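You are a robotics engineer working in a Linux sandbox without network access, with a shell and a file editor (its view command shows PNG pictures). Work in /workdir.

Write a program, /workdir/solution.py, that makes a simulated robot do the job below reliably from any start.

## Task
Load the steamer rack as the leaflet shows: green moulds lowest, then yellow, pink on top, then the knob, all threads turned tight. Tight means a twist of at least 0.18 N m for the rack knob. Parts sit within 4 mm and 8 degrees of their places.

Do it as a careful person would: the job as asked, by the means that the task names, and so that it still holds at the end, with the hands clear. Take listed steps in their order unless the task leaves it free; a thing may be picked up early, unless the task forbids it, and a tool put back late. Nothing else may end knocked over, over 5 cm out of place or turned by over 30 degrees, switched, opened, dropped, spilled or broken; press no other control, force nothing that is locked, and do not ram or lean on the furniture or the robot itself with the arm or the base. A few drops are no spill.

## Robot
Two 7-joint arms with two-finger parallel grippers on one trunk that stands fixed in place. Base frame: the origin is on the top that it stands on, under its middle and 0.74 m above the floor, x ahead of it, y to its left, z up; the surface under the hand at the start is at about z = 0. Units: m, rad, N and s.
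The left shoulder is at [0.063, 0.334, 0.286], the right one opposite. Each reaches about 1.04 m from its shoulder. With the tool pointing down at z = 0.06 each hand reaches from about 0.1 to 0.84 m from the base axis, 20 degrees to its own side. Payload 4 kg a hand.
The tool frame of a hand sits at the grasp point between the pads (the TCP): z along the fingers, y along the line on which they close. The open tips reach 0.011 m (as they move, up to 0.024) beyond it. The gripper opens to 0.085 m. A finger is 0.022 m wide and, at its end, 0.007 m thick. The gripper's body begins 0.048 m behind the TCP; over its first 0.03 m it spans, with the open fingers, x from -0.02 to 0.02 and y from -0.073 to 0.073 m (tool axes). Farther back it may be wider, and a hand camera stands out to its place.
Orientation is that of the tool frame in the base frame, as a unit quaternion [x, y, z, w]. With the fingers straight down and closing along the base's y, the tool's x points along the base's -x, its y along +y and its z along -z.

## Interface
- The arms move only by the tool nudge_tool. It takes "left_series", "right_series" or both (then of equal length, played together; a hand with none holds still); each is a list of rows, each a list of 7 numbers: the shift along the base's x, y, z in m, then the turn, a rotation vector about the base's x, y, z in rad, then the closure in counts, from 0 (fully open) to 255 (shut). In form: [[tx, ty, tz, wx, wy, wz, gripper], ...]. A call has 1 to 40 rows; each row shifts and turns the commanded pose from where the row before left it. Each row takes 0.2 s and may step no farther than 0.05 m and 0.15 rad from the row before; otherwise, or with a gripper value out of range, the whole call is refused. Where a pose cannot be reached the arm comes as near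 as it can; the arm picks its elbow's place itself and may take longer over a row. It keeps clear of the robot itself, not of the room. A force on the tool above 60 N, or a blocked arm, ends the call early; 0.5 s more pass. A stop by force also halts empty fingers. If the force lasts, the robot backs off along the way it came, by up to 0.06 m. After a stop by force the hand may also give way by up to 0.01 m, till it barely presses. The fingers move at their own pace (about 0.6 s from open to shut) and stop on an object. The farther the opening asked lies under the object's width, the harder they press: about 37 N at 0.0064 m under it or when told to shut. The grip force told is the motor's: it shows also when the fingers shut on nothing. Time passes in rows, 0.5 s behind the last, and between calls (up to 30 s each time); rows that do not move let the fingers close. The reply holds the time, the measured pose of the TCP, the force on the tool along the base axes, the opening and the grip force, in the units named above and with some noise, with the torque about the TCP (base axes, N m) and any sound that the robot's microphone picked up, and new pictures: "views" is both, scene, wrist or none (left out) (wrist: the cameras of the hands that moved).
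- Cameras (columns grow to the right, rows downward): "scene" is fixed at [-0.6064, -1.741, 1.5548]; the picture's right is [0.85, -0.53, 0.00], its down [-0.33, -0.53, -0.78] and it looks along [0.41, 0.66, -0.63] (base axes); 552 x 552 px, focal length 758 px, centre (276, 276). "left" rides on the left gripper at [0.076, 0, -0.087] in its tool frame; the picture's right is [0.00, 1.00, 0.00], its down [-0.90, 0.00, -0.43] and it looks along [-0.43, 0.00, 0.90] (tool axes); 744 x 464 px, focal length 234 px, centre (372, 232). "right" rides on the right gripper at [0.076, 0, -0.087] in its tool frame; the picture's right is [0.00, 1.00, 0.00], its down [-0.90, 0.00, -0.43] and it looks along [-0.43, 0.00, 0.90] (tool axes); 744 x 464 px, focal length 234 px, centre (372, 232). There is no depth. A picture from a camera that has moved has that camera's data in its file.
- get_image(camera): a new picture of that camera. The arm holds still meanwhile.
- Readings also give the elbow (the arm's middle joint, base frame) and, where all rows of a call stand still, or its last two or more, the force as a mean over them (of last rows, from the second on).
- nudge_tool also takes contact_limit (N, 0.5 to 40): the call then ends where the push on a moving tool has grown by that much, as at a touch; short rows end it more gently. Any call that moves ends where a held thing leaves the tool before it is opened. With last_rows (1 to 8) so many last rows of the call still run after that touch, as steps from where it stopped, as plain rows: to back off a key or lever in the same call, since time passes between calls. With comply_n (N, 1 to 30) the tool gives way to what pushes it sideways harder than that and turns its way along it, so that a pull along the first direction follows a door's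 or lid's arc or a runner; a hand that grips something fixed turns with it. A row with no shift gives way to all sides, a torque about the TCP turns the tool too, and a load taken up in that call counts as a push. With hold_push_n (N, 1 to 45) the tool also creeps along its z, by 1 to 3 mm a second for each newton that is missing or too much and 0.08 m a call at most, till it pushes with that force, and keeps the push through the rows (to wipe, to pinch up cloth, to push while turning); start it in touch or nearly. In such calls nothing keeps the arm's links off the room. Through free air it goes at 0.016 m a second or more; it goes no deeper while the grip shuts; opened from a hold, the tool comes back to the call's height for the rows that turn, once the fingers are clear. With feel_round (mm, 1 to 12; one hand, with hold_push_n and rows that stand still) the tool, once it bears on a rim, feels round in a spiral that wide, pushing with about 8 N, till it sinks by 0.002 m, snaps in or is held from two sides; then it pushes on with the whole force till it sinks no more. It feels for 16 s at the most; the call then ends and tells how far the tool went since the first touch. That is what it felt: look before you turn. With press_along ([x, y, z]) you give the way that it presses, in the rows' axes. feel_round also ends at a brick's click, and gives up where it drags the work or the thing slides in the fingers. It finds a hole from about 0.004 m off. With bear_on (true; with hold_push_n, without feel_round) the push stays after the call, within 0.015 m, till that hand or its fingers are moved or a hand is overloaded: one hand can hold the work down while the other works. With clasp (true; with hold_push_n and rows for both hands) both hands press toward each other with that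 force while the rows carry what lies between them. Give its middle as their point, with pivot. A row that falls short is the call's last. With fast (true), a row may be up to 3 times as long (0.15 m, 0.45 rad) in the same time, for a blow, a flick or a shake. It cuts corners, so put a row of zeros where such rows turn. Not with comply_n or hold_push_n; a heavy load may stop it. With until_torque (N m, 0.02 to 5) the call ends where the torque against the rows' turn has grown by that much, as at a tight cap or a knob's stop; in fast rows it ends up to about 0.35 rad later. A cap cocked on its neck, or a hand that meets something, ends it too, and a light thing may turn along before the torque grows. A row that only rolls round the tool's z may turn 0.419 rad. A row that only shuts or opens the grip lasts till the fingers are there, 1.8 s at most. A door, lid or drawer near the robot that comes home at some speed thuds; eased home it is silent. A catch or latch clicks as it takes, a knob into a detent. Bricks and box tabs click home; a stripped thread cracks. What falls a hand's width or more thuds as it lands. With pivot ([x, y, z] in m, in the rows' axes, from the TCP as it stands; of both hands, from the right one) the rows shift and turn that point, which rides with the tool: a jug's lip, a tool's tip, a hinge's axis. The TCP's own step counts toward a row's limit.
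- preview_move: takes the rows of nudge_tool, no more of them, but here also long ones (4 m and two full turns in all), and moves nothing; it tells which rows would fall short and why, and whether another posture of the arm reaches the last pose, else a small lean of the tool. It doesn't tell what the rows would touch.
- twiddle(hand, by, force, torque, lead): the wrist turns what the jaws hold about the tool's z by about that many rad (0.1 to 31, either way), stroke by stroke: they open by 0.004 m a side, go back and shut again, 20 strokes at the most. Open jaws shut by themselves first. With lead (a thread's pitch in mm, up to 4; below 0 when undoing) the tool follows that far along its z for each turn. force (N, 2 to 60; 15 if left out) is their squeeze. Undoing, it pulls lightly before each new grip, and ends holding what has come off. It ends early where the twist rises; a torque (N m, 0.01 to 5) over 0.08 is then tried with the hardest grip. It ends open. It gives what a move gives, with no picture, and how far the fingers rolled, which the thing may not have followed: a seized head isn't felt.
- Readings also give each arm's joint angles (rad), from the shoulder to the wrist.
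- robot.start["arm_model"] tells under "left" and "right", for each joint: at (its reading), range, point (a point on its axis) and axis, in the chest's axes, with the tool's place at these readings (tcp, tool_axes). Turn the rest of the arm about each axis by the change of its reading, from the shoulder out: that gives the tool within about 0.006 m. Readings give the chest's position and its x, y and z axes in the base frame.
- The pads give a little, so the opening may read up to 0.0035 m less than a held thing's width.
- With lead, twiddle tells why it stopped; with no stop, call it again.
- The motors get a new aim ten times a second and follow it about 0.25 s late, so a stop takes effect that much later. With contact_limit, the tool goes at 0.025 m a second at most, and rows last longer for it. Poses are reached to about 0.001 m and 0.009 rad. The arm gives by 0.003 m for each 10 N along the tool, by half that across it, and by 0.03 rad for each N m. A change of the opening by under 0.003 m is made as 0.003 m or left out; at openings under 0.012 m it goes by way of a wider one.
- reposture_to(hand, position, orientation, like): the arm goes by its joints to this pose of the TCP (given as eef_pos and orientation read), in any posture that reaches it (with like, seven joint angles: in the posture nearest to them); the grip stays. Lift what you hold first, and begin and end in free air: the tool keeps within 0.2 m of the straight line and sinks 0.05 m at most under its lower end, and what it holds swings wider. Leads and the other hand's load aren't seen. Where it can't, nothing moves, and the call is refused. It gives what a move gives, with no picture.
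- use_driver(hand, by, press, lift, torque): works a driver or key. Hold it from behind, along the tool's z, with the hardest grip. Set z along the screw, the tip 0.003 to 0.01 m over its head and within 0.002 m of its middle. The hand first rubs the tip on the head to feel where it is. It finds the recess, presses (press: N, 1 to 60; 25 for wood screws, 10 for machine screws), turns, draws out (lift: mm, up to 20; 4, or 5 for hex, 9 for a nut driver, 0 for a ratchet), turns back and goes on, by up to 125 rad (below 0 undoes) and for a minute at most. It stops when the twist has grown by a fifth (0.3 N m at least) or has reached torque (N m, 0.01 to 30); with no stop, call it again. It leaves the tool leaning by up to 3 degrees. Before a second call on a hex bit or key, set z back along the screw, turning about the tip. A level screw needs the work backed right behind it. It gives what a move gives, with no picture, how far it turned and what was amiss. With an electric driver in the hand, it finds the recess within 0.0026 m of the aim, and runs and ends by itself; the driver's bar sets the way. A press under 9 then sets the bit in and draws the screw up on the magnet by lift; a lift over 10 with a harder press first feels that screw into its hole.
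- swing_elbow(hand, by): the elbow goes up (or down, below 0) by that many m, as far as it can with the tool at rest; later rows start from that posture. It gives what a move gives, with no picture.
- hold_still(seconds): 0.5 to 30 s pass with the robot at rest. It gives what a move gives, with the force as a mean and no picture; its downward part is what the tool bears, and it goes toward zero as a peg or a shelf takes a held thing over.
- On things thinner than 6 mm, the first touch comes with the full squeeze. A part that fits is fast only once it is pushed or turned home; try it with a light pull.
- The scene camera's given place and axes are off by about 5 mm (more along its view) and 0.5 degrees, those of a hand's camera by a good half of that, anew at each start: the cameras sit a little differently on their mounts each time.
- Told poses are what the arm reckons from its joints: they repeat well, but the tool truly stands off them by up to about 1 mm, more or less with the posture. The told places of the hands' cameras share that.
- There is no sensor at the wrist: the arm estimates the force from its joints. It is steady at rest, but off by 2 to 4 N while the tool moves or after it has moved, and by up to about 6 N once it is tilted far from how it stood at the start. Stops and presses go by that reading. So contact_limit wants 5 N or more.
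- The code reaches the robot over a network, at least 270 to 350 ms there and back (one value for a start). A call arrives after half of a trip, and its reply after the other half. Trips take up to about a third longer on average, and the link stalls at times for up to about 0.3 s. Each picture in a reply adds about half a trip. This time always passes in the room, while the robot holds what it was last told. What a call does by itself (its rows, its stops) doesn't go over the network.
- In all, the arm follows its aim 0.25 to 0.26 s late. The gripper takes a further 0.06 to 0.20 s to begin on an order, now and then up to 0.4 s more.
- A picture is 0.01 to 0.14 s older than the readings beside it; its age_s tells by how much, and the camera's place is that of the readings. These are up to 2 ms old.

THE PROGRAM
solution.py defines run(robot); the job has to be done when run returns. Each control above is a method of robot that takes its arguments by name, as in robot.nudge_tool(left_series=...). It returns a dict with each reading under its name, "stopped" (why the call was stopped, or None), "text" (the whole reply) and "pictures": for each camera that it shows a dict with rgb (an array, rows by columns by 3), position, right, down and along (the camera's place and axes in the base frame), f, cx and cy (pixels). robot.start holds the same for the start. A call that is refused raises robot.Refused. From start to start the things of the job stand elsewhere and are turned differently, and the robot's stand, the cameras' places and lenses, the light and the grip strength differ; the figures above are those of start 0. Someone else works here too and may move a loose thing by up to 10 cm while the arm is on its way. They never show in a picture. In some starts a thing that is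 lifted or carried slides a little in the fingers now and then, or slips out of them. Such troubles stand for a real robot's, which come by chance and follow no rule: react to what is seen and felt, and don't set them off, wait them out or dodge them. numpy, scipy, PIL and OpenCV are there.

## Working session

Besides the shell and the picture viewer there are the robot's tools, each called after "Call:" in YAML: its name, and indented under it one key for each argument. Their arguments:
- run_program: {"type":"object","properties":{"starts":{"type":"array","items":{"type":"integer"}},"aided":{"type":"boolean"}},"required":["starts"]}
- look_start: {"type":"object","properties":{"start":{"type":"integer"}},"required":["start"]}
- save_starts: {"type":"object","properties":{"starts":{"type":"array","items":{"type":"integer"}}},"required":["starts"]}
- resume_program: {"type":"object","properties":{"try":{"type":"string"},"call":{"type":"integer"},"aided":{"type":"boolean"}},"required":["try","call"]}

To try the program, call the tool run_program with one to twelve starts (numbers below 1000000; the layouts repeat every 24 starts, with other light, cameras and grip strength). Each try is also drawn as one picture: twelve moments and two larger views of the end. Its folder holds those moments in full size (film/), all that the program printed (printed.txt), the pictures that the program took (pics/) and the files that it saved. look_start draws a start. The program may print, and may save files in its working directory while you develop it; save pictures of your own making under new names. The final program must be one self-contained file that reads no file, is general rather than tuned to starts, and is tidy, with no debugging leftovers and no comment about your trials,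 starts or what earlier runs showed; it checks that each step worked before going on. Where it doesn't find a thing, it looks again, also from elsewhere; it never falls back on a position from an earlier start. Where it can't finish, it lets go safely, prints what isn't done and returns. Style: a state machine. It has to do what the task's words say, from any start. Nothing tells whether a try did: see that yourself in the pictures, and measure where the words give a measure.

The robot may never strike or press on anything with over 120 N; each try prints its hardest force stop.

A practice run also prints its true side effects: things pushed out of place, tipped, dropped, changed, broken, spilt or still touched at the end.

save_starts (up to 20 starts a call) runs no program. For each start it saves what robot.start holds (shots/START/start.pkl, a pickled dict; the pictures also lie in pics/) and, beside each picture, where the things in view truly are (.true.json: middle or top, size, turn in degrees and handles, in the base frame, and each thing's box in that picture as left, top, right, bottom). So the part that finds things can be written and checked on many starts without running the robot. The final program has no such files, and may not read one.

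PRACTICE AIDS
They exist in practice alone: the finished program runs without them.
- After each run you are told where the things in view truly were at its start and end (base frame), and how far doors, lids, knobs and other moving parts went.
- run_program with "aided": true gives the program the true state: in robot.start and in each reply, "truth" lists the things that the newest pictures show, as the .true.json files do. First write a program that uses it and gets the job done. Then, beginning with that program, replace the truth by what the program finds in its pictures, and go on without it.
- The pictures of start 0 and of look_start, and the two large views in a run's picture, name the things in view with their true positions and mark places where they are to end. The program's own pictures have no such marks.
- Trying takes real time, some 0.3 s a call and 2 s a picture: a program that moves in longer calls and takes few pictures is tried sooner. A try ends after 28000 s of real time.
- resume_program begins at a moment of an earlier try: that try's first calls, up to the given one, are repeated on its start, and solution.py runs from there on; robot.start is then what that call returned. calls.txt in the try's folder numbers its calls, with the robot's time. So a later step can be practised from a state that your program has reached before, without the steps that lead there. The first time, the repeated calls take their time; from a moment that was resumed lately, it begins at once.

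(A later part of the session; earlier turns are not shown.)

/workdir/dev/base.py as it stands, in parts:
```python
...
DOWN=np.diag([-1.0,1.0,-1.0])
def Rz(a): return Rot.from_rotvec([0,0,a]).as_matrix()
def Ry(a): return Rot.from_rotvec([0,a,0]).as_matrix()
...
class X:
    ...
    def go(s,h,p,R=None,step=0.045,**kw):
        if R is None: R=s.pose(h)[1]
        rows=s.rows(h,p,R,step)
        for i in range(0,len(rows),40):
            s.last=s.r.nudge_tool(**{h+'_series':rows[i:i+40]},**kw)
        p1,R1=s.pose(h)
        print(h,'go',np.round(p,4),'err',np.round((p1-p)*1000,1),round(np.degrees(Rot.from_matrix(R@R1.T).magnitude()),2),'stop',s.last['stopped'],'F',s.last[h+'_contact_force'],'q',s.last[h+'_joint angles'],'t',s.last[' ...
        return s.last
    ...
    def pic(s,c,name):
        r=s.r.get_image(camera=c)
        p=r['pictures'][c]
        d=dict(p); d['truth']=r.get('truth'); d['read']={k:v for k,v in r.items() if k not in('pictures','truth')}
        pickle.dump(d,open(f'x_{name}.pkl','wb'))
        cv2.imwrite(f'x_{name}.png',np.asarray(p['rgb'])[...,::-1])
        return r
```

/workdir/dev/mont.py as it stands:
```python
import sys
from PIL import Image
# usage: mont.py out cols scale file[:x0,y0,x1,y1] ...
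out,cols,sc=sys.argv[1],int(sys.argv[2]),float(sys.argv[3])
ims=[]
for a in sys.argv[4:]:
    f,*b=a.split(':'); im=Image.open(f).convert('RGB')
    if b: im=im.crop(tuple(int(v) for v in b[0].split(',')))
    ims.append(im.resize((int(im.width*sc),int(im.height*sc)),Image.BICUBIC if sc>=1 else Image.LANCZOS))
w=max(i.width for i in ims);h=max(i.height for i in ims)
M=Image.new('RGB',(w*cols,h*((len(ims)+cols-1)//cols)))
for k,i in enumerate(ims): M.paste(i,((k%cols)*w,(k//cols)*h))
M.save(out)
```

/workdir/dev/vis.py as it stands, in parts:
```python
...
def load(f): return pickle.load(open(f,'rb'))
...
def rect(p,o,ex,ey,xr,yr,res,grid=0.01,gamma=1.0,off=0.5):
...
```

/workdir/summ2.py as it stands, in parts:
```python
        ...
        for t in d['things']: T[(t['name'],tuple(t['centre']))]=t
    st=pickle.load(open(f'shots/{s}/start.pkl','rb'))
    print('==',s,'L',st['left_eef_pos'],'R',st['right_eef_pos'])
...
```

View /workdir/pics/z.png

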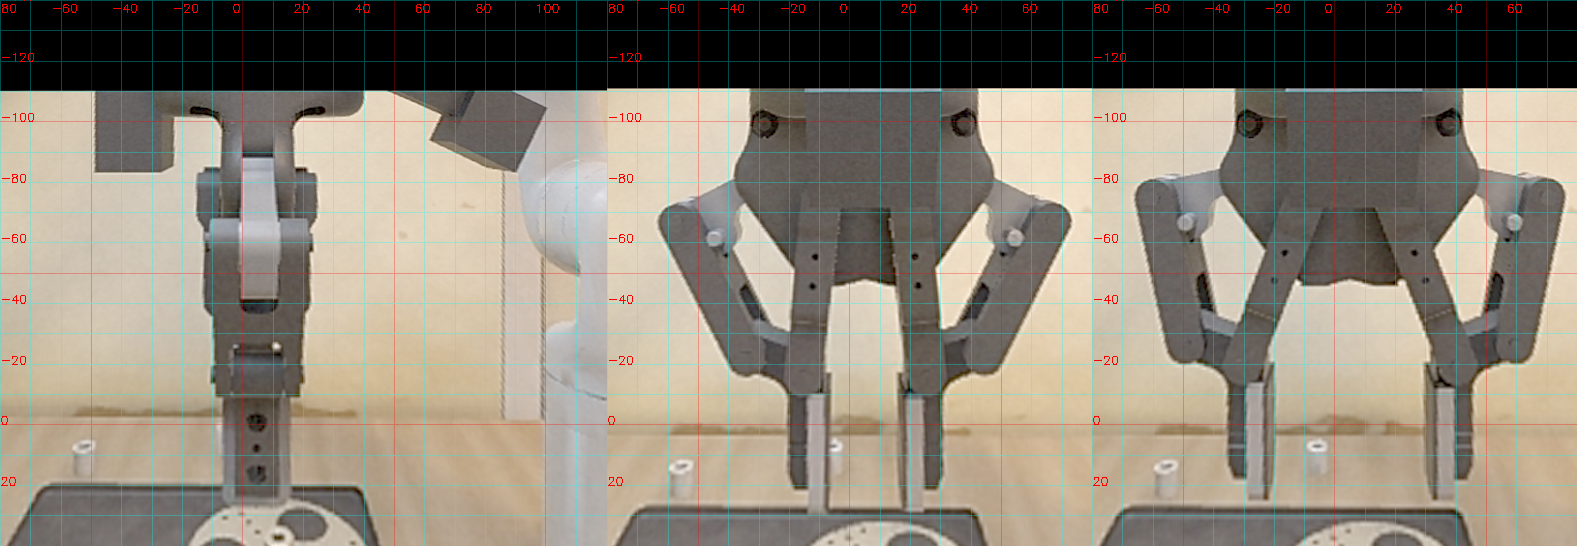

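```bash
cd /workdir; rm pics/z.png; python3 - <<'E'
import sys; sys.path.insert(0,'dev')
from vis import *
o=[]
for s in [1,0,2,8,11,6]:
    st=load(f'shots/{s}/start.pkl')
    c='scene' if s not in (7,) else 'left'
    im=rect(st['pictures'][c],[0,0,0],[0,-1,0],[-1,0,0],(-0.85,0.95),(-0.9,0.3),0.0022,grid=0.1)
    cv2.putText(im,f'start {s}',(10,40),0,1,(255,255,255),2)
    o.append(im)
cv2.imwrite('pics/z.png',np.vstack([np.hstack(o[i:i+2]) for i in (0,2,4)]))
E
```

```text
(no output)
```

View /workdir/pics/z.png

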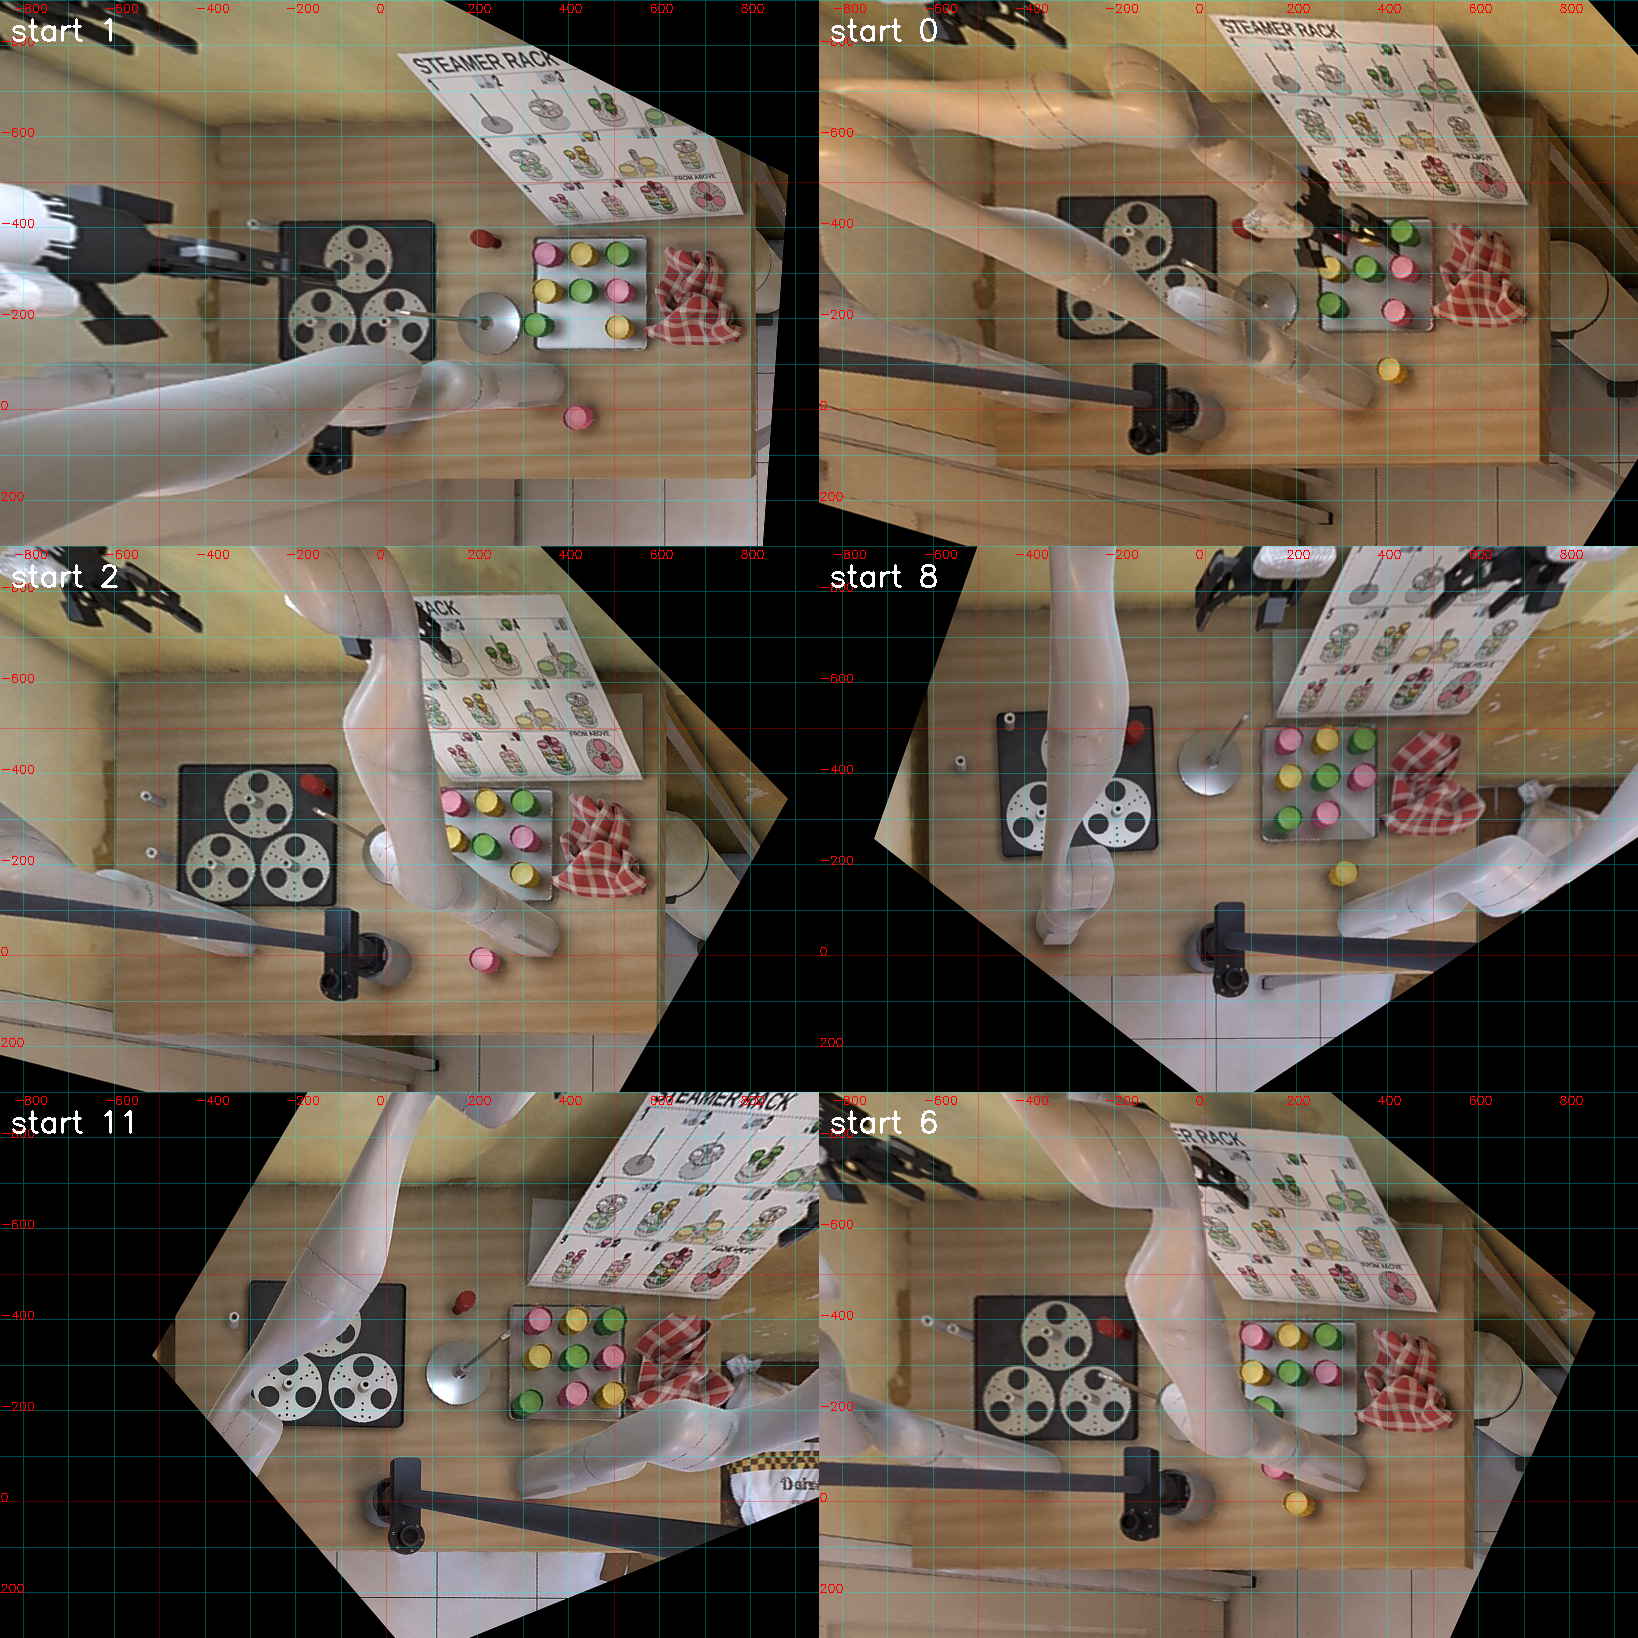

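```bash
cd /workdir; rm pics/z.png; python3 - <<'E'
import sys; sys.path.insert(0,'dev')
from vis import *
off={0:(0,-.15),1:(-.05,-.2),2:(-.05,0),6:(-.05,0),10:(.05,-.2),5:(.05,0),8:(.05,0),11:(0,-.15),4:(0,-.15),9:(.05,-.2),3:(.05,-.2)}
def ray(s,u,v):
    p=load(f'shots/{s}/start.pkl')['pictures']['scene']
    d=p['along']+p['right']*(u-p['cx'])/p['f']+p['down']*(v-p['cy'])/p['f']
    return p['position']-np.array([*off[s],0]),d/np.linalg.norm(d)
def tri(L):
    A=np.zeros((3,3));b=np.zeros(3)
    for a in L:
        o,d=ray(*a);M=np.eye(3)-np.outer(d,d);A+=M;b+=M@o
    X=np.linalg.solve(A,b)
    return X.round(3),[round(np.linalg.norm(np.cross(X-ray(*a)[0],ray(*a)[1])),3) for a in L]
print('shelf corner',tri([(0,417,207),(2,516,192),(6,496,187),(10,476,64),(5,545,135)]))
print('leaflet TL',tri([(0,367,218),(1,495,207),(8,254,121),(11,220,113),(4,363,135)]))
print('leaflet BL',tri([(0,321,304),(1,397,303),(8,289,235),(11,266,229),(4,325,245)]))
for s in range(24):
    p=load(f'shots/{s}/start.pkl')['pictures']['scene'];print(s,p['position'].round(2),p['f'],end='; ')
E
python3 dev/mont.py pics/z.png 2 1 shots/1/pics/000_left.png shots/9/pics/000_left.png shots/16/pics/000_left.png shots/19/pics/000_left.png
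```

```text
shelf corner (array([ 0.588, -0.376,  0.476]), [np.float64(0.029), np.float64(0.064), np.float64(0.011), np.float64(0.091), np.float64(0.056)])
leaflet TL (array([ 0.605, -0.143,  0.282]), [np.float64(0.021), np.float64(0.027), np.float64(0.016), np.float64(0.01), np.float64(0.045)])
leaflet BL (array([ 0.468, -0.146,  0.01 ]), [np.float64(0.016), np.float64(0.022), np.float64(0.012), np.float64(0.012), np.float64(0.029)])
0 [-0.61 -1.74  1.55] 758.3; 1 [ 0.08 -1.06  0.8 ] 463.3; 2 [-0.46 -1.27  1.28] 758.3; 3 [-0.   -0.93  0.86] 610.1; 4 [-0.52 -1.12  1.45] 758.3; 5 [ 0.06 -0.58  1.01] 604.8; 6 [-0.34 -1.32  1.26] 758.3; 7 [ 0.17 -0.89  0.72] 758.3; 8 [-0.19  0.46  1.02] 515.3; 9 [-0.18 -1.02  0.69] 564.9; 10 [-0.43 -0.97  1.07] 712.3; 11 [-0.15  0.39  0.93] 529.5; 12 [ 0.15 -0.79  0.79] 505.4; 13 [ 0.19 -1.05  0.38] 474.9; 14 [-0.38 -1.14  1.48] 758.3; 15 [ 0.12 -0.96  0.84] 583.5; 16 [ 0.07 -1.1   0.69] 476.6; 17 [-0.86 -1.57  1.56] 758.3; 18 [-0.17 -0.47  0.94] 518.7; 19 [ 0.12 -0.86  0.78] 507.1; 20 [-0.32 -1.15  1.37] 758.3; 21 [-0.27 -1.54  1.16] 758.3; 22 [ 0.02 -0.68  0.97] 557.3; 23 [-0.22 -1.39  1.21] 758.3; 
```

View /workdir/pics/z.png

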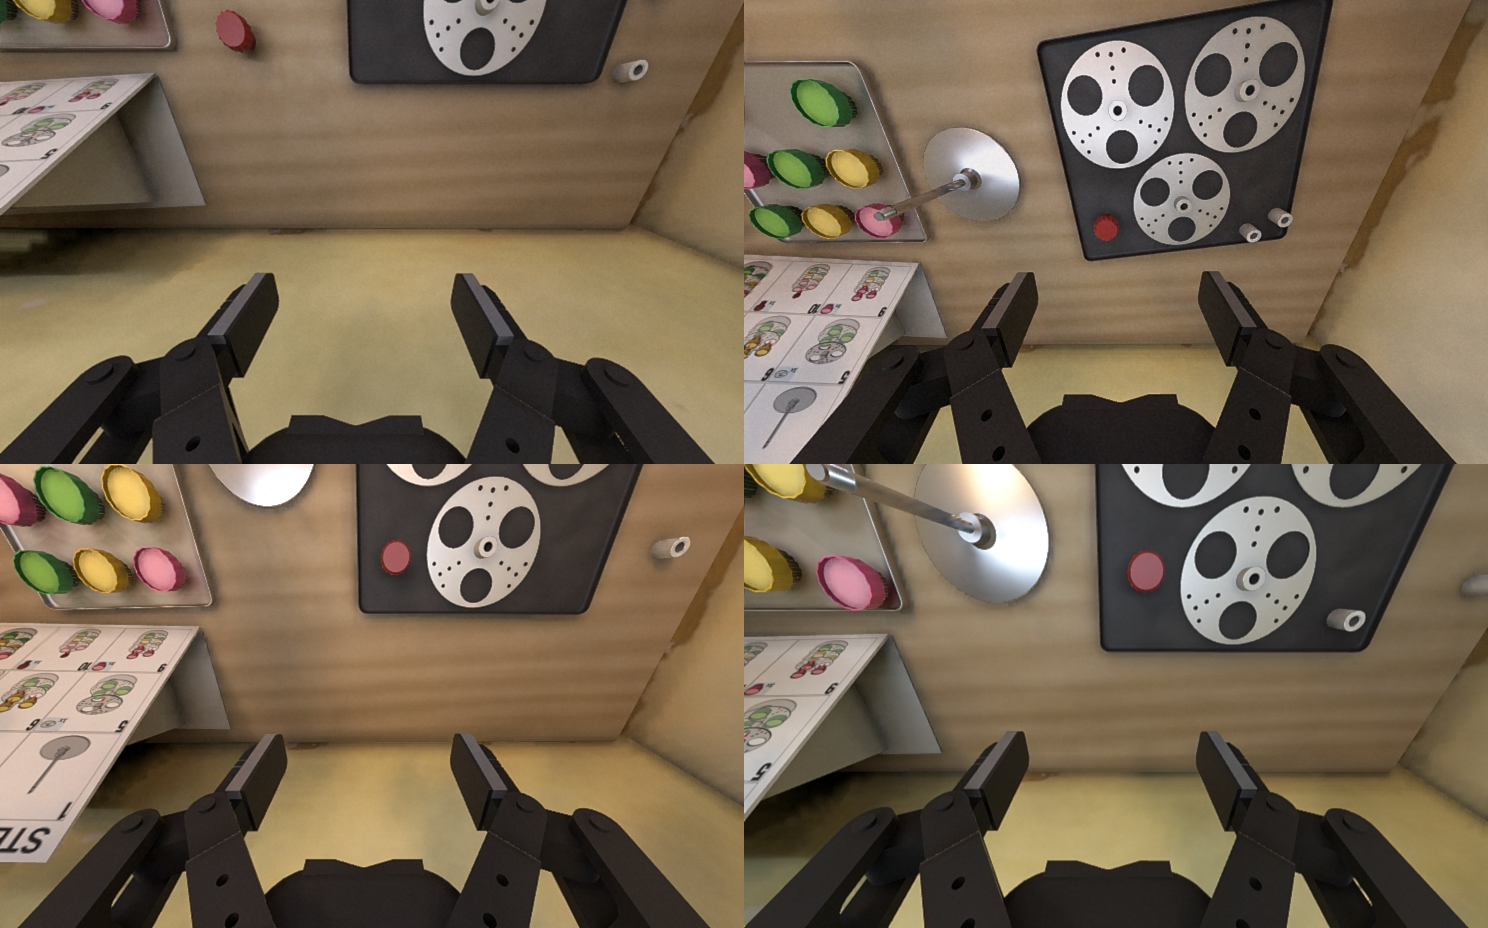

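```bash
cd /workdir; python3 - <<'E'
import re
s=open('dev/base.py').read()
s=s.replace("d['read']={k:v for k,v in r.items() if k not in('pictures','truth')}","d['read']={k:v for k,v in s.last.items() if k not in('pictures','truth')}")
s=s.replace("'q',s.last[h+'_joint angles'],","'q',s.last[h+'_joint angles'],'el',s.last[h+'_elbow'],")
s+='''
def tool(psi,th):
    """hand leaning by th toward azimuth psi (the way from TCP to wrist), camera on the far/top side"""
    return Rz(psi)@Ry(th)@DOWN
'''
open('dev/base.py','w').write(s)
E
cat > dev/e3.py <<'E'
def run(robot):
    x=X(robot)
    x.go('right',[0.36,-0.45,0.36],DOWN)
    x.go('right',[0.44,-0.45,0.42],Ry(-1.15)@DOWN); x.pic('right','sh0')
    x.go('right',[0.44,-0.60,0.42],Ry(-1.15)@DOWN); x.pic('right','sh1')
    x.go('right',[0.44,-0.60,0.34],Ry(-1.15)@DOWN); x.pic('right','sh2')
    x.go('right',[0.32,-0.55,0.25],DOWN)
    c=np.array([0.243,0.082,0])
    k=0
    for yaw,dx,dy,z in [(0,0.07,0,0.20),(0,0.07,0,0.12),(0.8,0.05,0.05,0.15),(1.6,0.05,0.05,0.15),(2.4,0.0,0.03,0.15),(3.1,-0.02,0.0,0.15),(1.6,0.1,0.0,0.25)]:
        x.go('left',c+[dx,dy,z],Rz(yaw)@DOWN); x.pic('left',f'cal{k}'); k+=1
    x.go('left',[0.3,0.1,0.2],Rz(0.3)@DOWN)
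    for psi,P in [(0.0,[0.25,0.08,0.12]),(-0.6,[0.25,0.08,0.12]),(-0.6,[0.196,0.164,0.06]),(-0.3,[0.337,0.082,0.06])]:
        x.go('left',P,tool(psi,0.66)); x.pic('left',f'cal{k}'); k+=1
    x.pic('scene','sc')
    x.go('left',[0.33,0.08,0.3],tool(-0.6,0.66))
    x.go('left',[0.33,0.15,0.3],tool(-1.5,0.0)); x.pic('left','wall0')
    x.go('left',[0.33,0.25,0.2],tool(-1.5,0.0)); x.pic('left','wall1')
E
cat dev/base.py dev/e3.py > solution.py; python3 -c "
import sys; sys.path.insert(0,'dev')
from base import *
print(tool(0,0.66).round(2))"
```

```text
[[-0.79  0.   -0.61]
 [ 0.    1.    0.  ]
 [ 0.61  0.   -0.79]]
```

Call:
run_program:
  starts: [1]
  aided: true

```text
start 1: the program ran to its end; ended at 47 s after 37 calls; force stops 0; side effects: pressed on make shelves with the arm or base; picture: runs/006_start1/film.png
truly, at the start (base frame, m): steamer rack foot middle [0.193, -0.212, 0.081], turned 100.0 degrees; steamer plate middle [0.196, 0.164, 0.014], turned -90.0 degrees; green cake mould middle [0.258, -0.44, 0.021], turned -90.0 degrees; green cake mould middle [0.186, -0.341, 0.021], turned -92.0 degrees; green cake mould middle [0.336, -0.518, 0.021], turned -90.0 degrees; rack spacer middle [0.409, 0.287, 0.013], turned -148.0 degrees; steamer plate middle [0.196, 0.0, 0.014], turned -90.0 degrees; yellow cake mould middle [0.18, -0.518, 0.021], turned -90.0 degrees; yellow cake mould middle [0.258, -0.362, 0.021], turned -90.0 degrees; yellow cake mould middle [0.336, -0.44, 0.021], turned -90.0 degrees; rack spacer middle [0.32, 0.287, 0.013], turned -126.0 degrees; steamer plate middle [0.337, 0.082, 0.014], turned -90.0 degrees; pink cake mould middle [-0.012, -0.425, 0.017], turned 56.0 degrees; pink cake mould middle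 [0.258, -0.518, 0.021], turned -90.0 degrees; pink cake mould middle [0.336, -0.362, 0.021], turned -90.0 degrees; rack knob middle [0.372, -0.223, 0.02], turned 148.0 degrees
truly, at the end (base frame, m): steamer rack foot middle [0.193, -0.212, 0.081], turned 100.0 degrees; steamer plate middle [0.196, 0.164, 0.014], turned -90.0 degrees; green cake mould middle [0.258, -0.44, 0.021], turned -90.0 degrees; green cake mould middle [0.186, -0.341, 0.021], turned -92.0 degrees; green cake mould middle [0.336, -0.518, 0.021], turned -90.0 degrees; rack spacer middle [0.409, 0.287, 0.013], turned -148.0 degrees; steamer plate middle [0.196, 0.0, 0.014], turned -90.0 degrees; yellow cake mould middle [0.18, -0.518, 0.021], turned -90.0 degrees; yellow cake mould middle [0.258, -0.362, 0.021], turned -90.0 degrees; yellow cake mould middle [0.336, -0.44, 0.021], turned -90.0 degrees; rack spacer middle [0.32, 0.287, 0.013], turned -126.0 degrees; steamer plate middle [0.337, 0.082, 0.014], turned -90.0 degrees; pink cake mould middle [-0.012, -0.425, 0.017], turned 56.0 degrees; pink cake mould middle [0.258, -0.518, 0.021], turned -90.0 degrees; pink cake mould middle [0.336, -0.362, 0.021], turned -90.0 degrees; rack knob middle [0.372, -0.223, 0.02], turned 148.0 degrees
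pose is now the measured one F [1.2, -0.3, 0.6] q [0.735, 0.677, 0.063, 1.759, -0.091, 0.925, 2.044] el [0.2589, 0.157, 0.6142] t 23.2
left go [0.223 0.082 0.15 ] err [120.4 -12.8 -88.9] 134.93 stop stopped in row 4 (left hand): the arm was blocked; the commanded pose is now the measured one F [2.5, -0.5, 1.1] q [0.763, 0.675, 0.105, 1.824, -0.161, 0.874, 1.836] el [0.2548, 0.1519, 0.6139] t 25.9
left go [0.343 0.082 0.25 ] err [  -3.   -12.6 -192.1] 47.72 stop stopped in row 2 (left hand): the arm was blocked (upper arm on something outside); the commanded pose is now the measured one F [0.6, 0.0, 0.3] q [0.768, 0.674, 0.108, 1.843, -0.169, 0.85, 1.798] el [0.253, 0.1509, 0.6139] t 28.4
left go [0.3 0.1 0.2] err [  32.3  -28.2 -147.9] 29.36 stop stopped in row 2 (left hand): the arm was blocked (upper arm on something outside); the commanded pose is now the measured one F [0.8, 0.7, -0.4] q [0.771, 0.672, 0.096, 1.876, -0.161, 0.81, 1.808] el [0.252, 0.1509, 0.615] t 31.6
left go [0.25 0.08 0.12] err [ 72.5  -7.1 -60.1] 46.51 stop stopped in row 3 (left hand): the arm was blocked; the commanded pose is now the measured one F [2.2, 1.1, -0.3] q [0.707, 0.658, 0.037, 1.881, -0.171, 0.84, 1.915] el [0.2591, 0.1668, 0.619] t 32.9
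left go [0.25 0.08 0.12] err [-0.7  0.  -0.7] 0.24 stop None F [1.6, 1.7, 0.7] q [0.579, 0.78, -0.356, 1.648, 0.058, 1.386, 2.791] el [0.3098, 0.173, 0.586] t 36.1
left go [0.196 0.164 0.06 ] err [-0.4  0.2 -0.2] 0.1 stop None F [1.9, 0.8, 1.3] q [0.482, 0.787, -0.382, 2.012, 0.134, 1.038, 2.784] el [0.3249, 0.198, 0.5838] t 38.0
left go [0.337 0.082 0.06 ] err [ 0.6 -0.3 -0.1] 0.2 stop None F [1.7, 0.7, 1.0] q [0.408, 0.967, -0.312, 1.456, 0.028, 1.374, 2.752] el [0.3789, 0.1981, 0.5259] t 40.1
left go [0.33 0.08 0.3 ] err [-0.6 -0.7  0.8] 0.36 stop None F [1.5, 0.0, 0.4] q [0.478, 0.682, -0.433, 1.168, 0.086, 1.977, 2.845] el [0.2969, 0.2141, 0.614] t 43.1
left go [0.33 0.15 0.3 ] err [ -0.3 -64.   -2.4] 56.71 stop stopped in row 3 (left hand): the arm was blocked (upper arm on something outside); the commanded pose is now the measured one F [0.7, 0.6, 0.0] q [0.456, 0.644, -0.466, 1.227, 0.122, 1.92, 2.932] el [0.2869, 0.225, 0.624] t 44.4
left go [0.33 0.25 0.2 ] err [  -1.4 -161.7   89.8] 55.58 stop stopped in row 2 (left hand): the arm was blocked (upper arm on something outside); the commanded pose is now the measured one F [0.0, -0.5, 1.8] q [0.454, 0.648, -0.471, 1.251, 0.133, 1.897, 2.951] el [0.289, 0.2249, 0.6229] t 46.0
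```

```bash
cd /workdir; rm pics/z.png; cd runs/006_start1; head -12 printed.txt | cut -c1-260; python3 ../../dev/mont.py ../../pics/z.png 2 1 x_sh0.png x_sh1.png x_sh2.png x_sc.png
```

```text
right go [ 0.36 -0.45  0.36] err [-137.6  111.7  -16.8] 0.94 stop stopped in row 3 (right hand): the arm was blocked (forearm on something outside); the commanded pose is now the measured one F [2.4, -0.7, 0.6] q [1.189, -0.574, 0.571, 2.037, 0.3, 1.599, 2.473
right go [ 0.44 -0.45  0.42] err [-0.1 -0.3  0.1] 0.17 stop None F [-0.3, 0.8, -3.8] q [1.023, -0.927, 0.705, 2.354, 1.393, 0.682, 2.175] el [-0.108, -0.6191, 0.5421] t 4.6
right go [ 0.44 -0.6   0.42] err [-0.1  0.4 -0.9] 0.41 stop None F [2.2, 2.5, -3.7] q [1.077, -1.244, 0.88, 2.086, 1.23, 0.838, 2.805] el [-0.1209, -0.683, 0.425] t 6.7
right go [ 0.44 -0.6   0.34] err [0. 0. 1.] 0.73 stop None F [1.7, -0.4, -2.0] q [1.061, -1.347, 1.04, 2.26, 1.494, 0.726, 2.677] el [-0.132, -0.691, 0.384] t 8.4
right go [ 0.32 -0.55  0.25] err [ 0.5  0.8 -0.4] 0.54 stop None F [1.1, -2.7, -0.8] q [1.431, -0.89, 1.272, 1.925, 0.838, 1.573, 2.817] el [0.025, -0.6509, 0.5559] t 11.4
left go [0.313 0.082 0.2  ] err [ 184.  -115.5   82.7] 0.53 stop stopped in row 3 (left hand): the arm was blocked (upper arm on something outside); the commanded pose is now the measured one F [1.0, 1.4, 0.4] q [0.714, 0.658, 0.049, 0.997, -0.031, 1.496, 2.47
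left go [0.313 0.082 0.12 ] err [ 95.8 -56.    5.6] 10.0 stop stopped in row 4 (left hand): the arm was blocked (upper arm on something outside); the commanded pose is now the measured one F [0.1, 0.8, 1.6] q [0.719, 0.672, 0.005, 1.527, 0.0, 1.117, 2.429] el 
left go [0.293 0.132 0.15 ] err [ 103.3 -100.4  -32.6] 43.59 stop stopped in row 2 (left hand): the arm was blocked (upper arm on something outside); the commanded pose is now the measured one F [0.7, 1.0, 0.0] q [0.721, 0.656, 0.002, 1.588, -0.007, 1.066, 2.3
left go [0.293 0.132 0.15 ] err [ 84.8 -80.7 -62.2] 78.1 stop stopped in row 3 (left hand): the arm was blocked (upper arm on something outside); the commanded pose is now the measured one F [0.7, 0.1, 0.5] q [0.723, 0.677, 0.028, 1.682, -0.04, 0.988, 2.218] e
left go [0.243 0.112 0.15 ] err [117.9 -48.3 -77.7] 110.64 stop stopped in row 3 (left hand): the arm was blocked (upper arm on something outside); the commanded pose is now the measured one F [1.2, -0.3, 0.6] q [0.735, 0.677, 0.063, 1.759, -0.091, 0.925, 2.04
left go [0.223 0.082 0.15 ] err [120.4 -12.8 -88.9] 134.93 stop stopped in row 4 (left hand): the arm was blocked; the commanded pose is now the measured one F [2.5, -0.5, 1.1] q [0.763, 0.675, 0.105, 1.824, -0.161, 0.874, 1.836] el [0.2548, 0.1519, 0.6139] t 
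left go [0.343 0.082 0.25 ] err [  -3.   -12.6 -192.1] 47.72 stop stopped in row 2 (left hand): the arm was blocked (upper arm on something outside); the commanded pose is now the measured one F [0.6, 0.0, 0.3] q [0.768, 0.674, 0.108, 1.843, -0.169, 0.85, 1.79
```

View /workdir/pics/z.png

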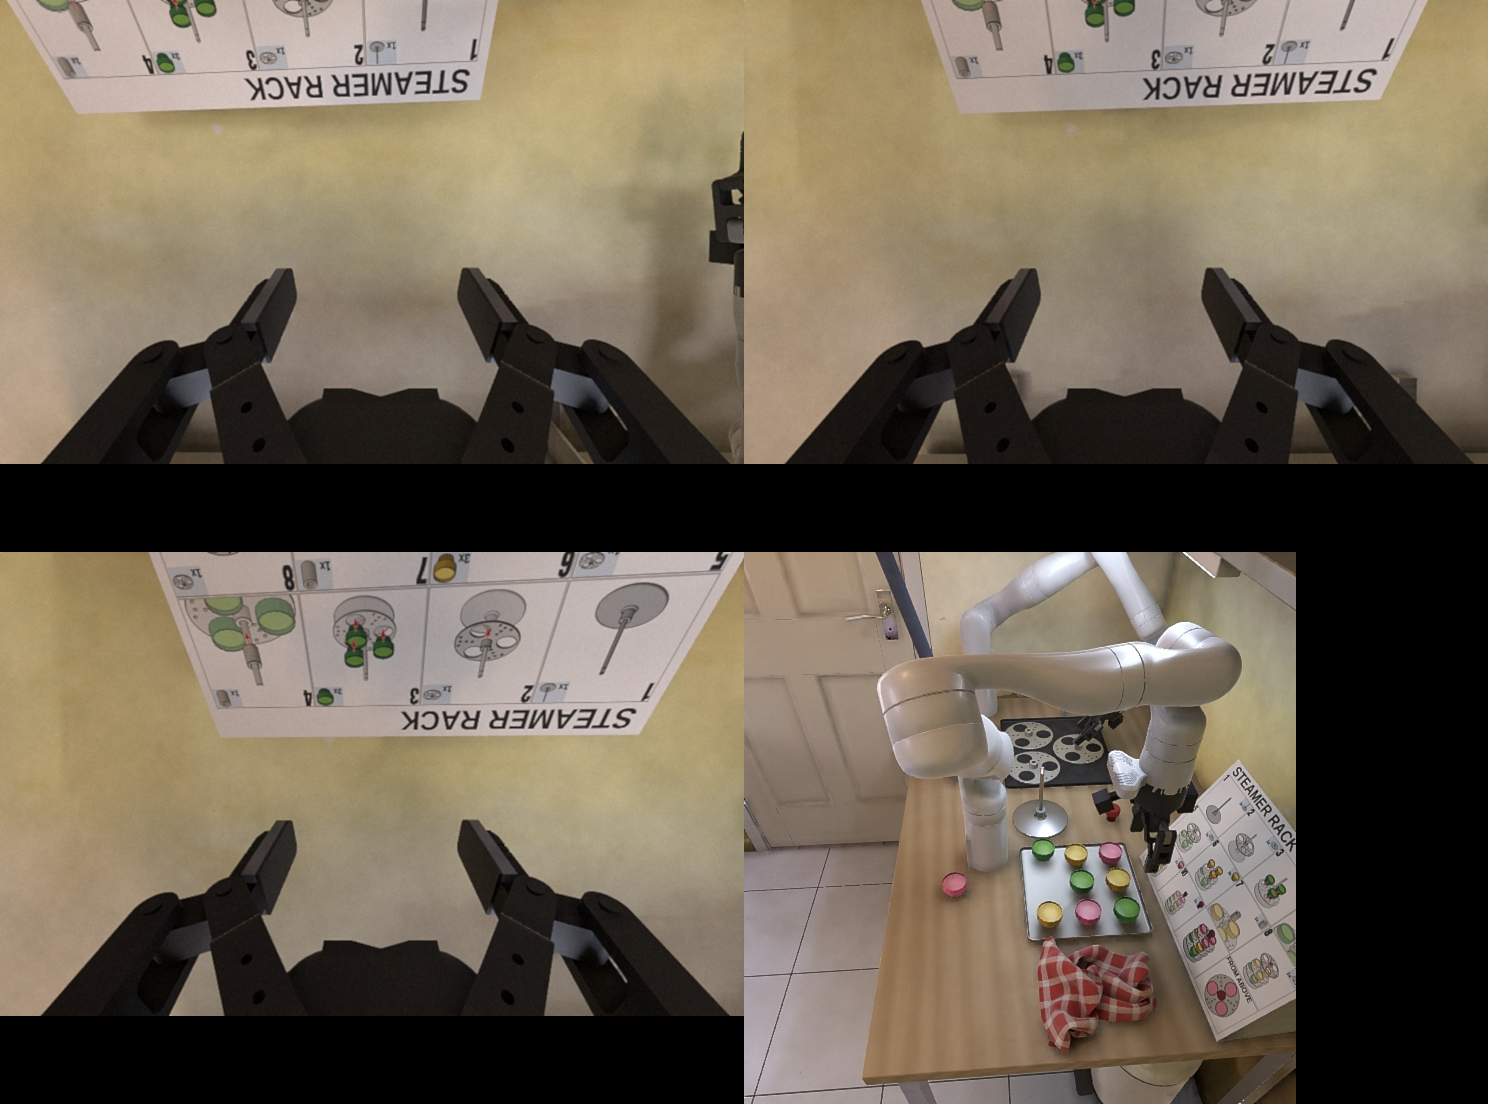

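```bash
cd /workdir; cat > dev/kin0.py <<'E'
import numpy as np, pickle, re
from scipy.spatial.transform import Rotation as Rot
class Chain:
    def __init__(s,m,chest):
        s.q0=np.array(m['at']); s.pt=np.array(m['point'])+chest; s.ax=np.array(m['axis']); s.ax/=np.linalg.norm(s.ax,axis=1)[:,None]
        s.tcp=np.array(m['tcp'])+chest; s.R=np.array(m['tool_axes']).T; s.rng=np.array(m['range'])
    def fk(s,q):
        R=np.eye(3);t=np.zeros(3);P=[];A=[]
        for i in range(7):
            P.append(R@s.pt[i]+t);A.append(R@s.ax[i])
            Ri=Rot.from_rotvec(s.ax[i]*(q[i]-s.q0[i])).as_matrix()
            t=R@(s.pt[i]-Ri@s.pt[i])+t;R=R@Ri
        return R@s.tcp+t,R@s.R,np.array(P),np.array(A)
    def jac(s,q):
        p,R,P,A=s.fk(q)
        return p,R,np.vstack([np.cross(A,p-P).T,A.T])
E
python3 - <<'E'
import sys; sys.path.insert(0,'dev')
from kin0 import *
np.set_printoptions(precision=3,suppress=True,linewidth=200)
for run,s in [('004_start7',7),('005_start7',7),('006_start1',1)]:
    st=pickle.load(open(f'shots/{s}/start.pkl','rb'))
    ch={h:Chain(st['arm_model'][h],np.array(st['chest position'])) for h in('left','right')}
    q={h:np.array(st[h+'_joint angles']) for h in ch}
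    for l in open(f'runs/{run}/printed.txt'):
        m=re.match(r'(left|right) go .* q \[(.*?)\]',l)
        if not m: continue
        h=m[1];q1=np.array(eval(m[2]));c=ch[h]
        if 'stop None' in l:
            p0,R0,_,_=c.fk(q[h]);p1,R1,P1,_=c.fk(q1);w=Rot.from_matrix(R1@R0.T).as_rotvec()
            qq=q[h].copy()
            for a in np.linspace(0,1,41)[1:]:
                for it in range(2):
                    p,R,J=c.jac(qq)
                    e=np.r_[p0+a*(p1-p0)-p,Rot.from_matrix(Rot.from_rotvec(a*w).as_matrix()@R0@R.T).as_rotvec()]
                    qq+=np.linalg.pinv(J)@e
            print(h[0],'dq',q1-q[h],'pred-true',qq-q1,'elb',P1[3],c.fk(qq)[2][3]-P1[3])
        q[h]=q1
    if s==7:
        for h in ch: print(ch[h].fk(np.zeros(7)))
E
```

```text
r dq [-0.295  0.174 -0.395  0.949  1.337 -0.281 -1.147] pred-true [-0.18  -0.465  0.292 -0.001  0.304 -0.575 -0.375] elb [ 0.207 -0.594  0.579] [-0.108  0.131  0.104]
r dq [ 0.517 -0.08   0.269 -0.117 -0.038  0.144 -0.221] pred-true [ 0.     0.002 -0.001  0.    -0.     0.002  0.001] elb [ 0.298 -0.474  0.602] [ 0. -0. -0.]
r dq [-0.873  0.255 -0.241  0.052  0.139 -0.379  0.565] pred-true [ 0.001  0.002 -0.001  0.    -0.001  0.002  0.001] elb [ 0.115 -0.674  0.522] [ 0.    -0.    -0.001]
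r dq [ 0.445 -0.224  0.108 -0.569 -1.305  0.454  0.597] pred-true [ 0.001  0.004 -0.003  0.     0.003  0.003 -0.004] elb [ 0.222 -0.568  0.593] [ 0.001 -0.001 -0.001]
r dq [ 0.355  0.143  0.356  0.243  0.281 -0.362 -0.384] pred-true [ 0.    -0.001  0.001  0.    -0.    -0.001  0.   ] elb [ 0.33  -0.517  0.549] [-0.  0.  0.]
r dq [-0.365 -0.183 -0.413 -0.295 -0.342  0.428  0.395] pred-true [ 0.001  0.003 -0.003  0.     0.002  0.003 -0.004] elb [ 0.212 -0.56   0.605] [ 0.001 -0.001 -0.001]
l dq [-0.224  0.214  0.136  0.377  0.196 -0.557  0.143] pred-true [ 0.008 -0.003  0.012  0.    -0.01  -0.003  0.009] elb [0.271 0.395 0.644] [-0.    -0.002  0.001]
l dq [ 0.063  0.171  0.066 -0.129  0.075 -0.033 -0.03 ] pred-true [ 0.004 -0.002  0.007  0.    -0.007 -0.002  0.006] elb [0.331 0.393 0.601] [-0.    -0.001  0.   ]
l dq [-0.05  -0.125 -0.07  -0.056 -0.096  0.169  0.082] pred-true [-0.008  0.003 -0.013 -0.     0.01   0.003 -0.009] elb [0.287 0.396 0.633] [ 0.     0.002 -0.001]
l dq [ 0.317  0.076  0.054  0.067  0.059 -0.138 -0.337] pred-true [ 0.008 -0.003  0.013  0.    -0.012 -0.003  0.011] elb [0.323 0.32  0.614] [-0.001 -0.002  0.001]
l dq [-0.054 -0.136 -0.073 -0.084 -0.111  0.206  0.096] pred-true [-0.01   0.004 -0.015 -0.     0.01   0.003 -0.01 ] elb [0.276 0.335 0.647] [ 0.001  0.002 -0.001]
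l dq [-0.899  0.198 -0.354 -0.14   0.305  0.173  0.508] pred-true [ 0.2   -0.125  0.379  0.008 -0.284 -0.112  0.237] elb [0.23  0.554 0.599] [ 0.012 -0.065  0.032]
l dq [ 0.053  0.143  0.118  0.091  0.136 -0.211 -0.097] pred-true [-0.     0.    -0.001 -0.     0.001  0.    -0.001] elb [0.27  0.576 0.555] [-0.  0. -0.]
l dq [ 0.167 -0.433 -0.281  0.009 -0.363  0.328 -0.213] pred-true [-0.  0. -0. -0.  0.  0. -0.] elb [0.195 0.449 0.666] [ 0.  0. -0.]
l dq [ 0.897  0.16   0.142 -0.28   0.077  0.115 -0.679] pred-true [-0.003  0.002 -0.006 -0.     0.004  0.002 -0.003] elb [0.294 0.285 0.633] [ 0.001  0.    -0.001]
l dq [ 0.011  0.072  0.047  0.126  0.061 -0.174 -0.054] pred-true [-0.001  0.001 -0.003 -0.     0.002  0.001 -0.002] elb [0.317 0.276 0.615] [ 0.  0. -0.]
l dq [-0.016  0.099  0.026 -0.236  0.024  0.124  0.15 ] pred-true [-0.001  0.    -0.001 -0.     0.001  0.    -0.001] elb [0.349 0.274 0.587] [ 0.  0. -0.]
l dq [-0.454 -0.317 -0.161  0.461 -0.144 -0.163  0.152] pred-true [-0.002  0.001 -0.003 -0.     0.002  0.001 -0.002] elb [0.238 0.381 0.664] [ 0.  0. -0.]
(array([0.06 , 0.329, 1.33 ]), array([[-1., -0., -0.],
       [ 0., -1., -0.],
       [-0., -0.,  1.]]), array([[0.06 , 0.33 , 0.158],
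       [0.06 , 0.335, 0.286],
       [0.06 , 0.342, 0.496],
       [0.06 , 0.335, 0.707],
       [0.06 , 0.329, 0.915],
       [0.06 , 0.329, 1.021],
       [0.06 , 0.328, 1.188]]), array([[ 0.,  0., -1.],
       [ 0.,  1.,  0.],
       [-0., -0.,  1.],
       [ 0.,  1.,  0.],
       [-0.,  0.,  1.],
       [ 0.,  1., -0.],
       [-0., -0.,  1.]]))
(array([ 0.06 , -0.329,  1.331]), array([[-1.,  0., -0.],
       [-0., -1.,  0.],
       [-0.,  0.,  1.]]), array([[ 0.06 , -0.33 ,  0.158],
       [ 0.06 , -0.336,  0.286],
       [ 0.06 , -0.342,  0.496],
       [ 0.06 , -0.336,  0.707],
       [ 0.06 , -0.329,  0.915],
       [ 0.06 , -0.329,  1.021],
       [ 0.06 , -0.329,  1.188]]), array([[ 0.,  0.,  1.],
       [-0.,  1.,  0.],
       [-0.,  0., -1.],
       [-0.,  1., -0.],
       [ 0., -0., -1.],
       [-0.,  1., -0.],
       [ 0., -0., -1.]]))
l dq [ 0.145 -0.114 -0.072  0.224 -0.047 -0.122 -0.236] pred-true [ 0.002 -0.     0.002  0.    -0.001 -0.     0.001] elb [0.153 0.328 0.696] [-0. -0.  0.]
r dq [ 0.016 -0.559  0.241  0.295 -0.55  -0.251 -1.358] pred-true [-0.017  0.005 -0.022 -0.     0.006  0.    -0.007] elb [ 0.075 -0.356  0.706] [ 0.001 -0.002 -0.   ]
r dq [-0.222  1.016 -0.138  0.541 -1.078 -0.976  1.414] pred-true [ 0.035 -0.13   0.136  0.001 -0.205  0.162  0.214] elb [ 0.274 -0.634  0.483] [-0.007  0.031  0.046]
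r dq [ 0.067  0.07  -0.07   0.005 -0.06  -0.13   0.026] pred-true [ 0.    -0.001  0.001  0.    -0.003  0.001  0.004] elb [ 0.302 -0.629  0.457] [-0.  0.  0.]
l dq [ 0.204 -0.033  0.267  0.003 -0.082 -0.009 -1.48 ] pred-true [-0.002  0.    -0.002 -0.     0.001  0.    -0.001] elb [0.138 0.312 0.699] [ 0.  0. -0.]
l dq [ 0.181 -0.023  0.215  0.007 -0.04  -0.002 -1.518] pred-true [-0.002  0.    -0.003 -0.     0.001  0.    -0.001] elb [0.126 0.301 0.7  ] [ 0.  0. -0.]
l dq [ 0.163 -0.012  0.192  0.011 -0.04  -0.009 -1.536] pred-true [-0.004  0.    -0.004 -0.     0.001  0.    -0.001] elb [0.118 0.293 0.701] [ 0.  0. -0.]
(array([0.06 , 0.329, 1.33 ]), array([[-1., -0., -0.],
       [ 0., -1., -0.],
       [-0., -0.,  1.]]), array([[0.06 , 0.33 , 0.158],
       [0.06 , 0.335, 0.286],
       [0.06 , 0.342, 0.496],
       [0.06 , 0.335, 0.707],
       [0.06 , 0.329, 0.915],
       [0.06 , 0.329, 1.021],
       [0.06 , 0.328, 1.188]]), array([[ 0.,  0., -1.],
       [ 0.,  1.,  0.],
       [-0., -0.,  1.],
       [ 0.,  1.,  0.],
       [-0.,  0.,  1.],
       [ 0.,  1., -0.],
       [-0., -0.,  1.]]))
(array([ 0.06 , -0.329,  1.331]), array([[-1.,  0., -0.],
       [-0., -1.,  0.],
       [-0.,  0.,  1.]]), array([[ 0.06 , -0.33 ,  0.158],
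       [ 0.06 , -0.336,  0.286],
       [ 0.06 , -0.342,  0.496],
       [ 0.06 , -0.336,  0.707],
       [ 0.06 , -0.329,  0.915],
       [ 0.06 , -0.329,  1.021],
       [ 0.06 , -0.329,  1.188]]), array([[ 0.,  0.,  1.],
       [-0.,  1.,  0.],
       [-0.,  0., -1.],
       [-0.,  1., -0.],
       [ 0., -0., -1.],
       [-0.,  1., -0.],
       [ 0., -0., -1.]]))
r dq [-0.166 -0.353  0.134  0.317  1.093 -0.917 -0.298] pred-true [ 0.032 -0.021 -0.01  -0.     0.013  0.043 -0.012] elb [-0.108 -0.619  0.542] [ 0.007 -0.01  -0.007]
r dq [ 0.054 -0.317  0.175 -0.268 -0.163  0.156  0.63 ] pred-true [ 0.007 -0.007 -0.007 -0.     0.008  0.012 -0.006] elb [-0.121 -0.683  0.426] [ 0.002 -0.002 -0.003]
r dq [-0.016 -0.103  0.16   0.174  0.264 -0.112 -0.128] pred-true [-0.002  0.004  0.003  0.    -0.002 -0.006  0.001] elb [-0.132 -0.691  0.385] [-0.001  0.001  0.002]
r dq [ 0.37   0.457  0.232 -0.335 -0.656  0.847  0.14 ] pred-true [-0.019  0.044  0.036  0.    -0.028 -0.044  0.043] elb [ 0.025 -0.652  0.555] [-0.004  0.013  0.014]
l dq [-0.128  0.122 -0.393 -0.233  0.229  0.546  0.876] pred-true [ 0.011 -0.003  0.019  0.    -0.01  -0.001  0.012] elb [0.309 0.174 0.586] [-0.003 -0.002  0.001]
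l dq [-0.097  0.007 -0.026  0.364  0.076 -0.348 -0.007] pred-true [ 0.032 -0.01   0.047  0.001 -0.031 -0.004  0.037] elb [0.325 0.198 0.585] [-0.007 -0.007  0.003]
l dq [-0.074  0.18   0.07  -0.556 -0.106  0.336 -0.032] pred-true [-0.001  0.    -0.001 -0.     0.001  0.    -0.001] elb [0.379 0.198 0.526] [ 0.  0. -0.]
l dq [ 0.07  -0.285 -0.121 -0.288  0.058  0.603  0.093] pred-true [ 0.01  -0.004  0.021  0.001 -0.008 -0.001  0.01 ] elb [0.296 0.214 0.614] [-0.002 -0.002  0.001]
```

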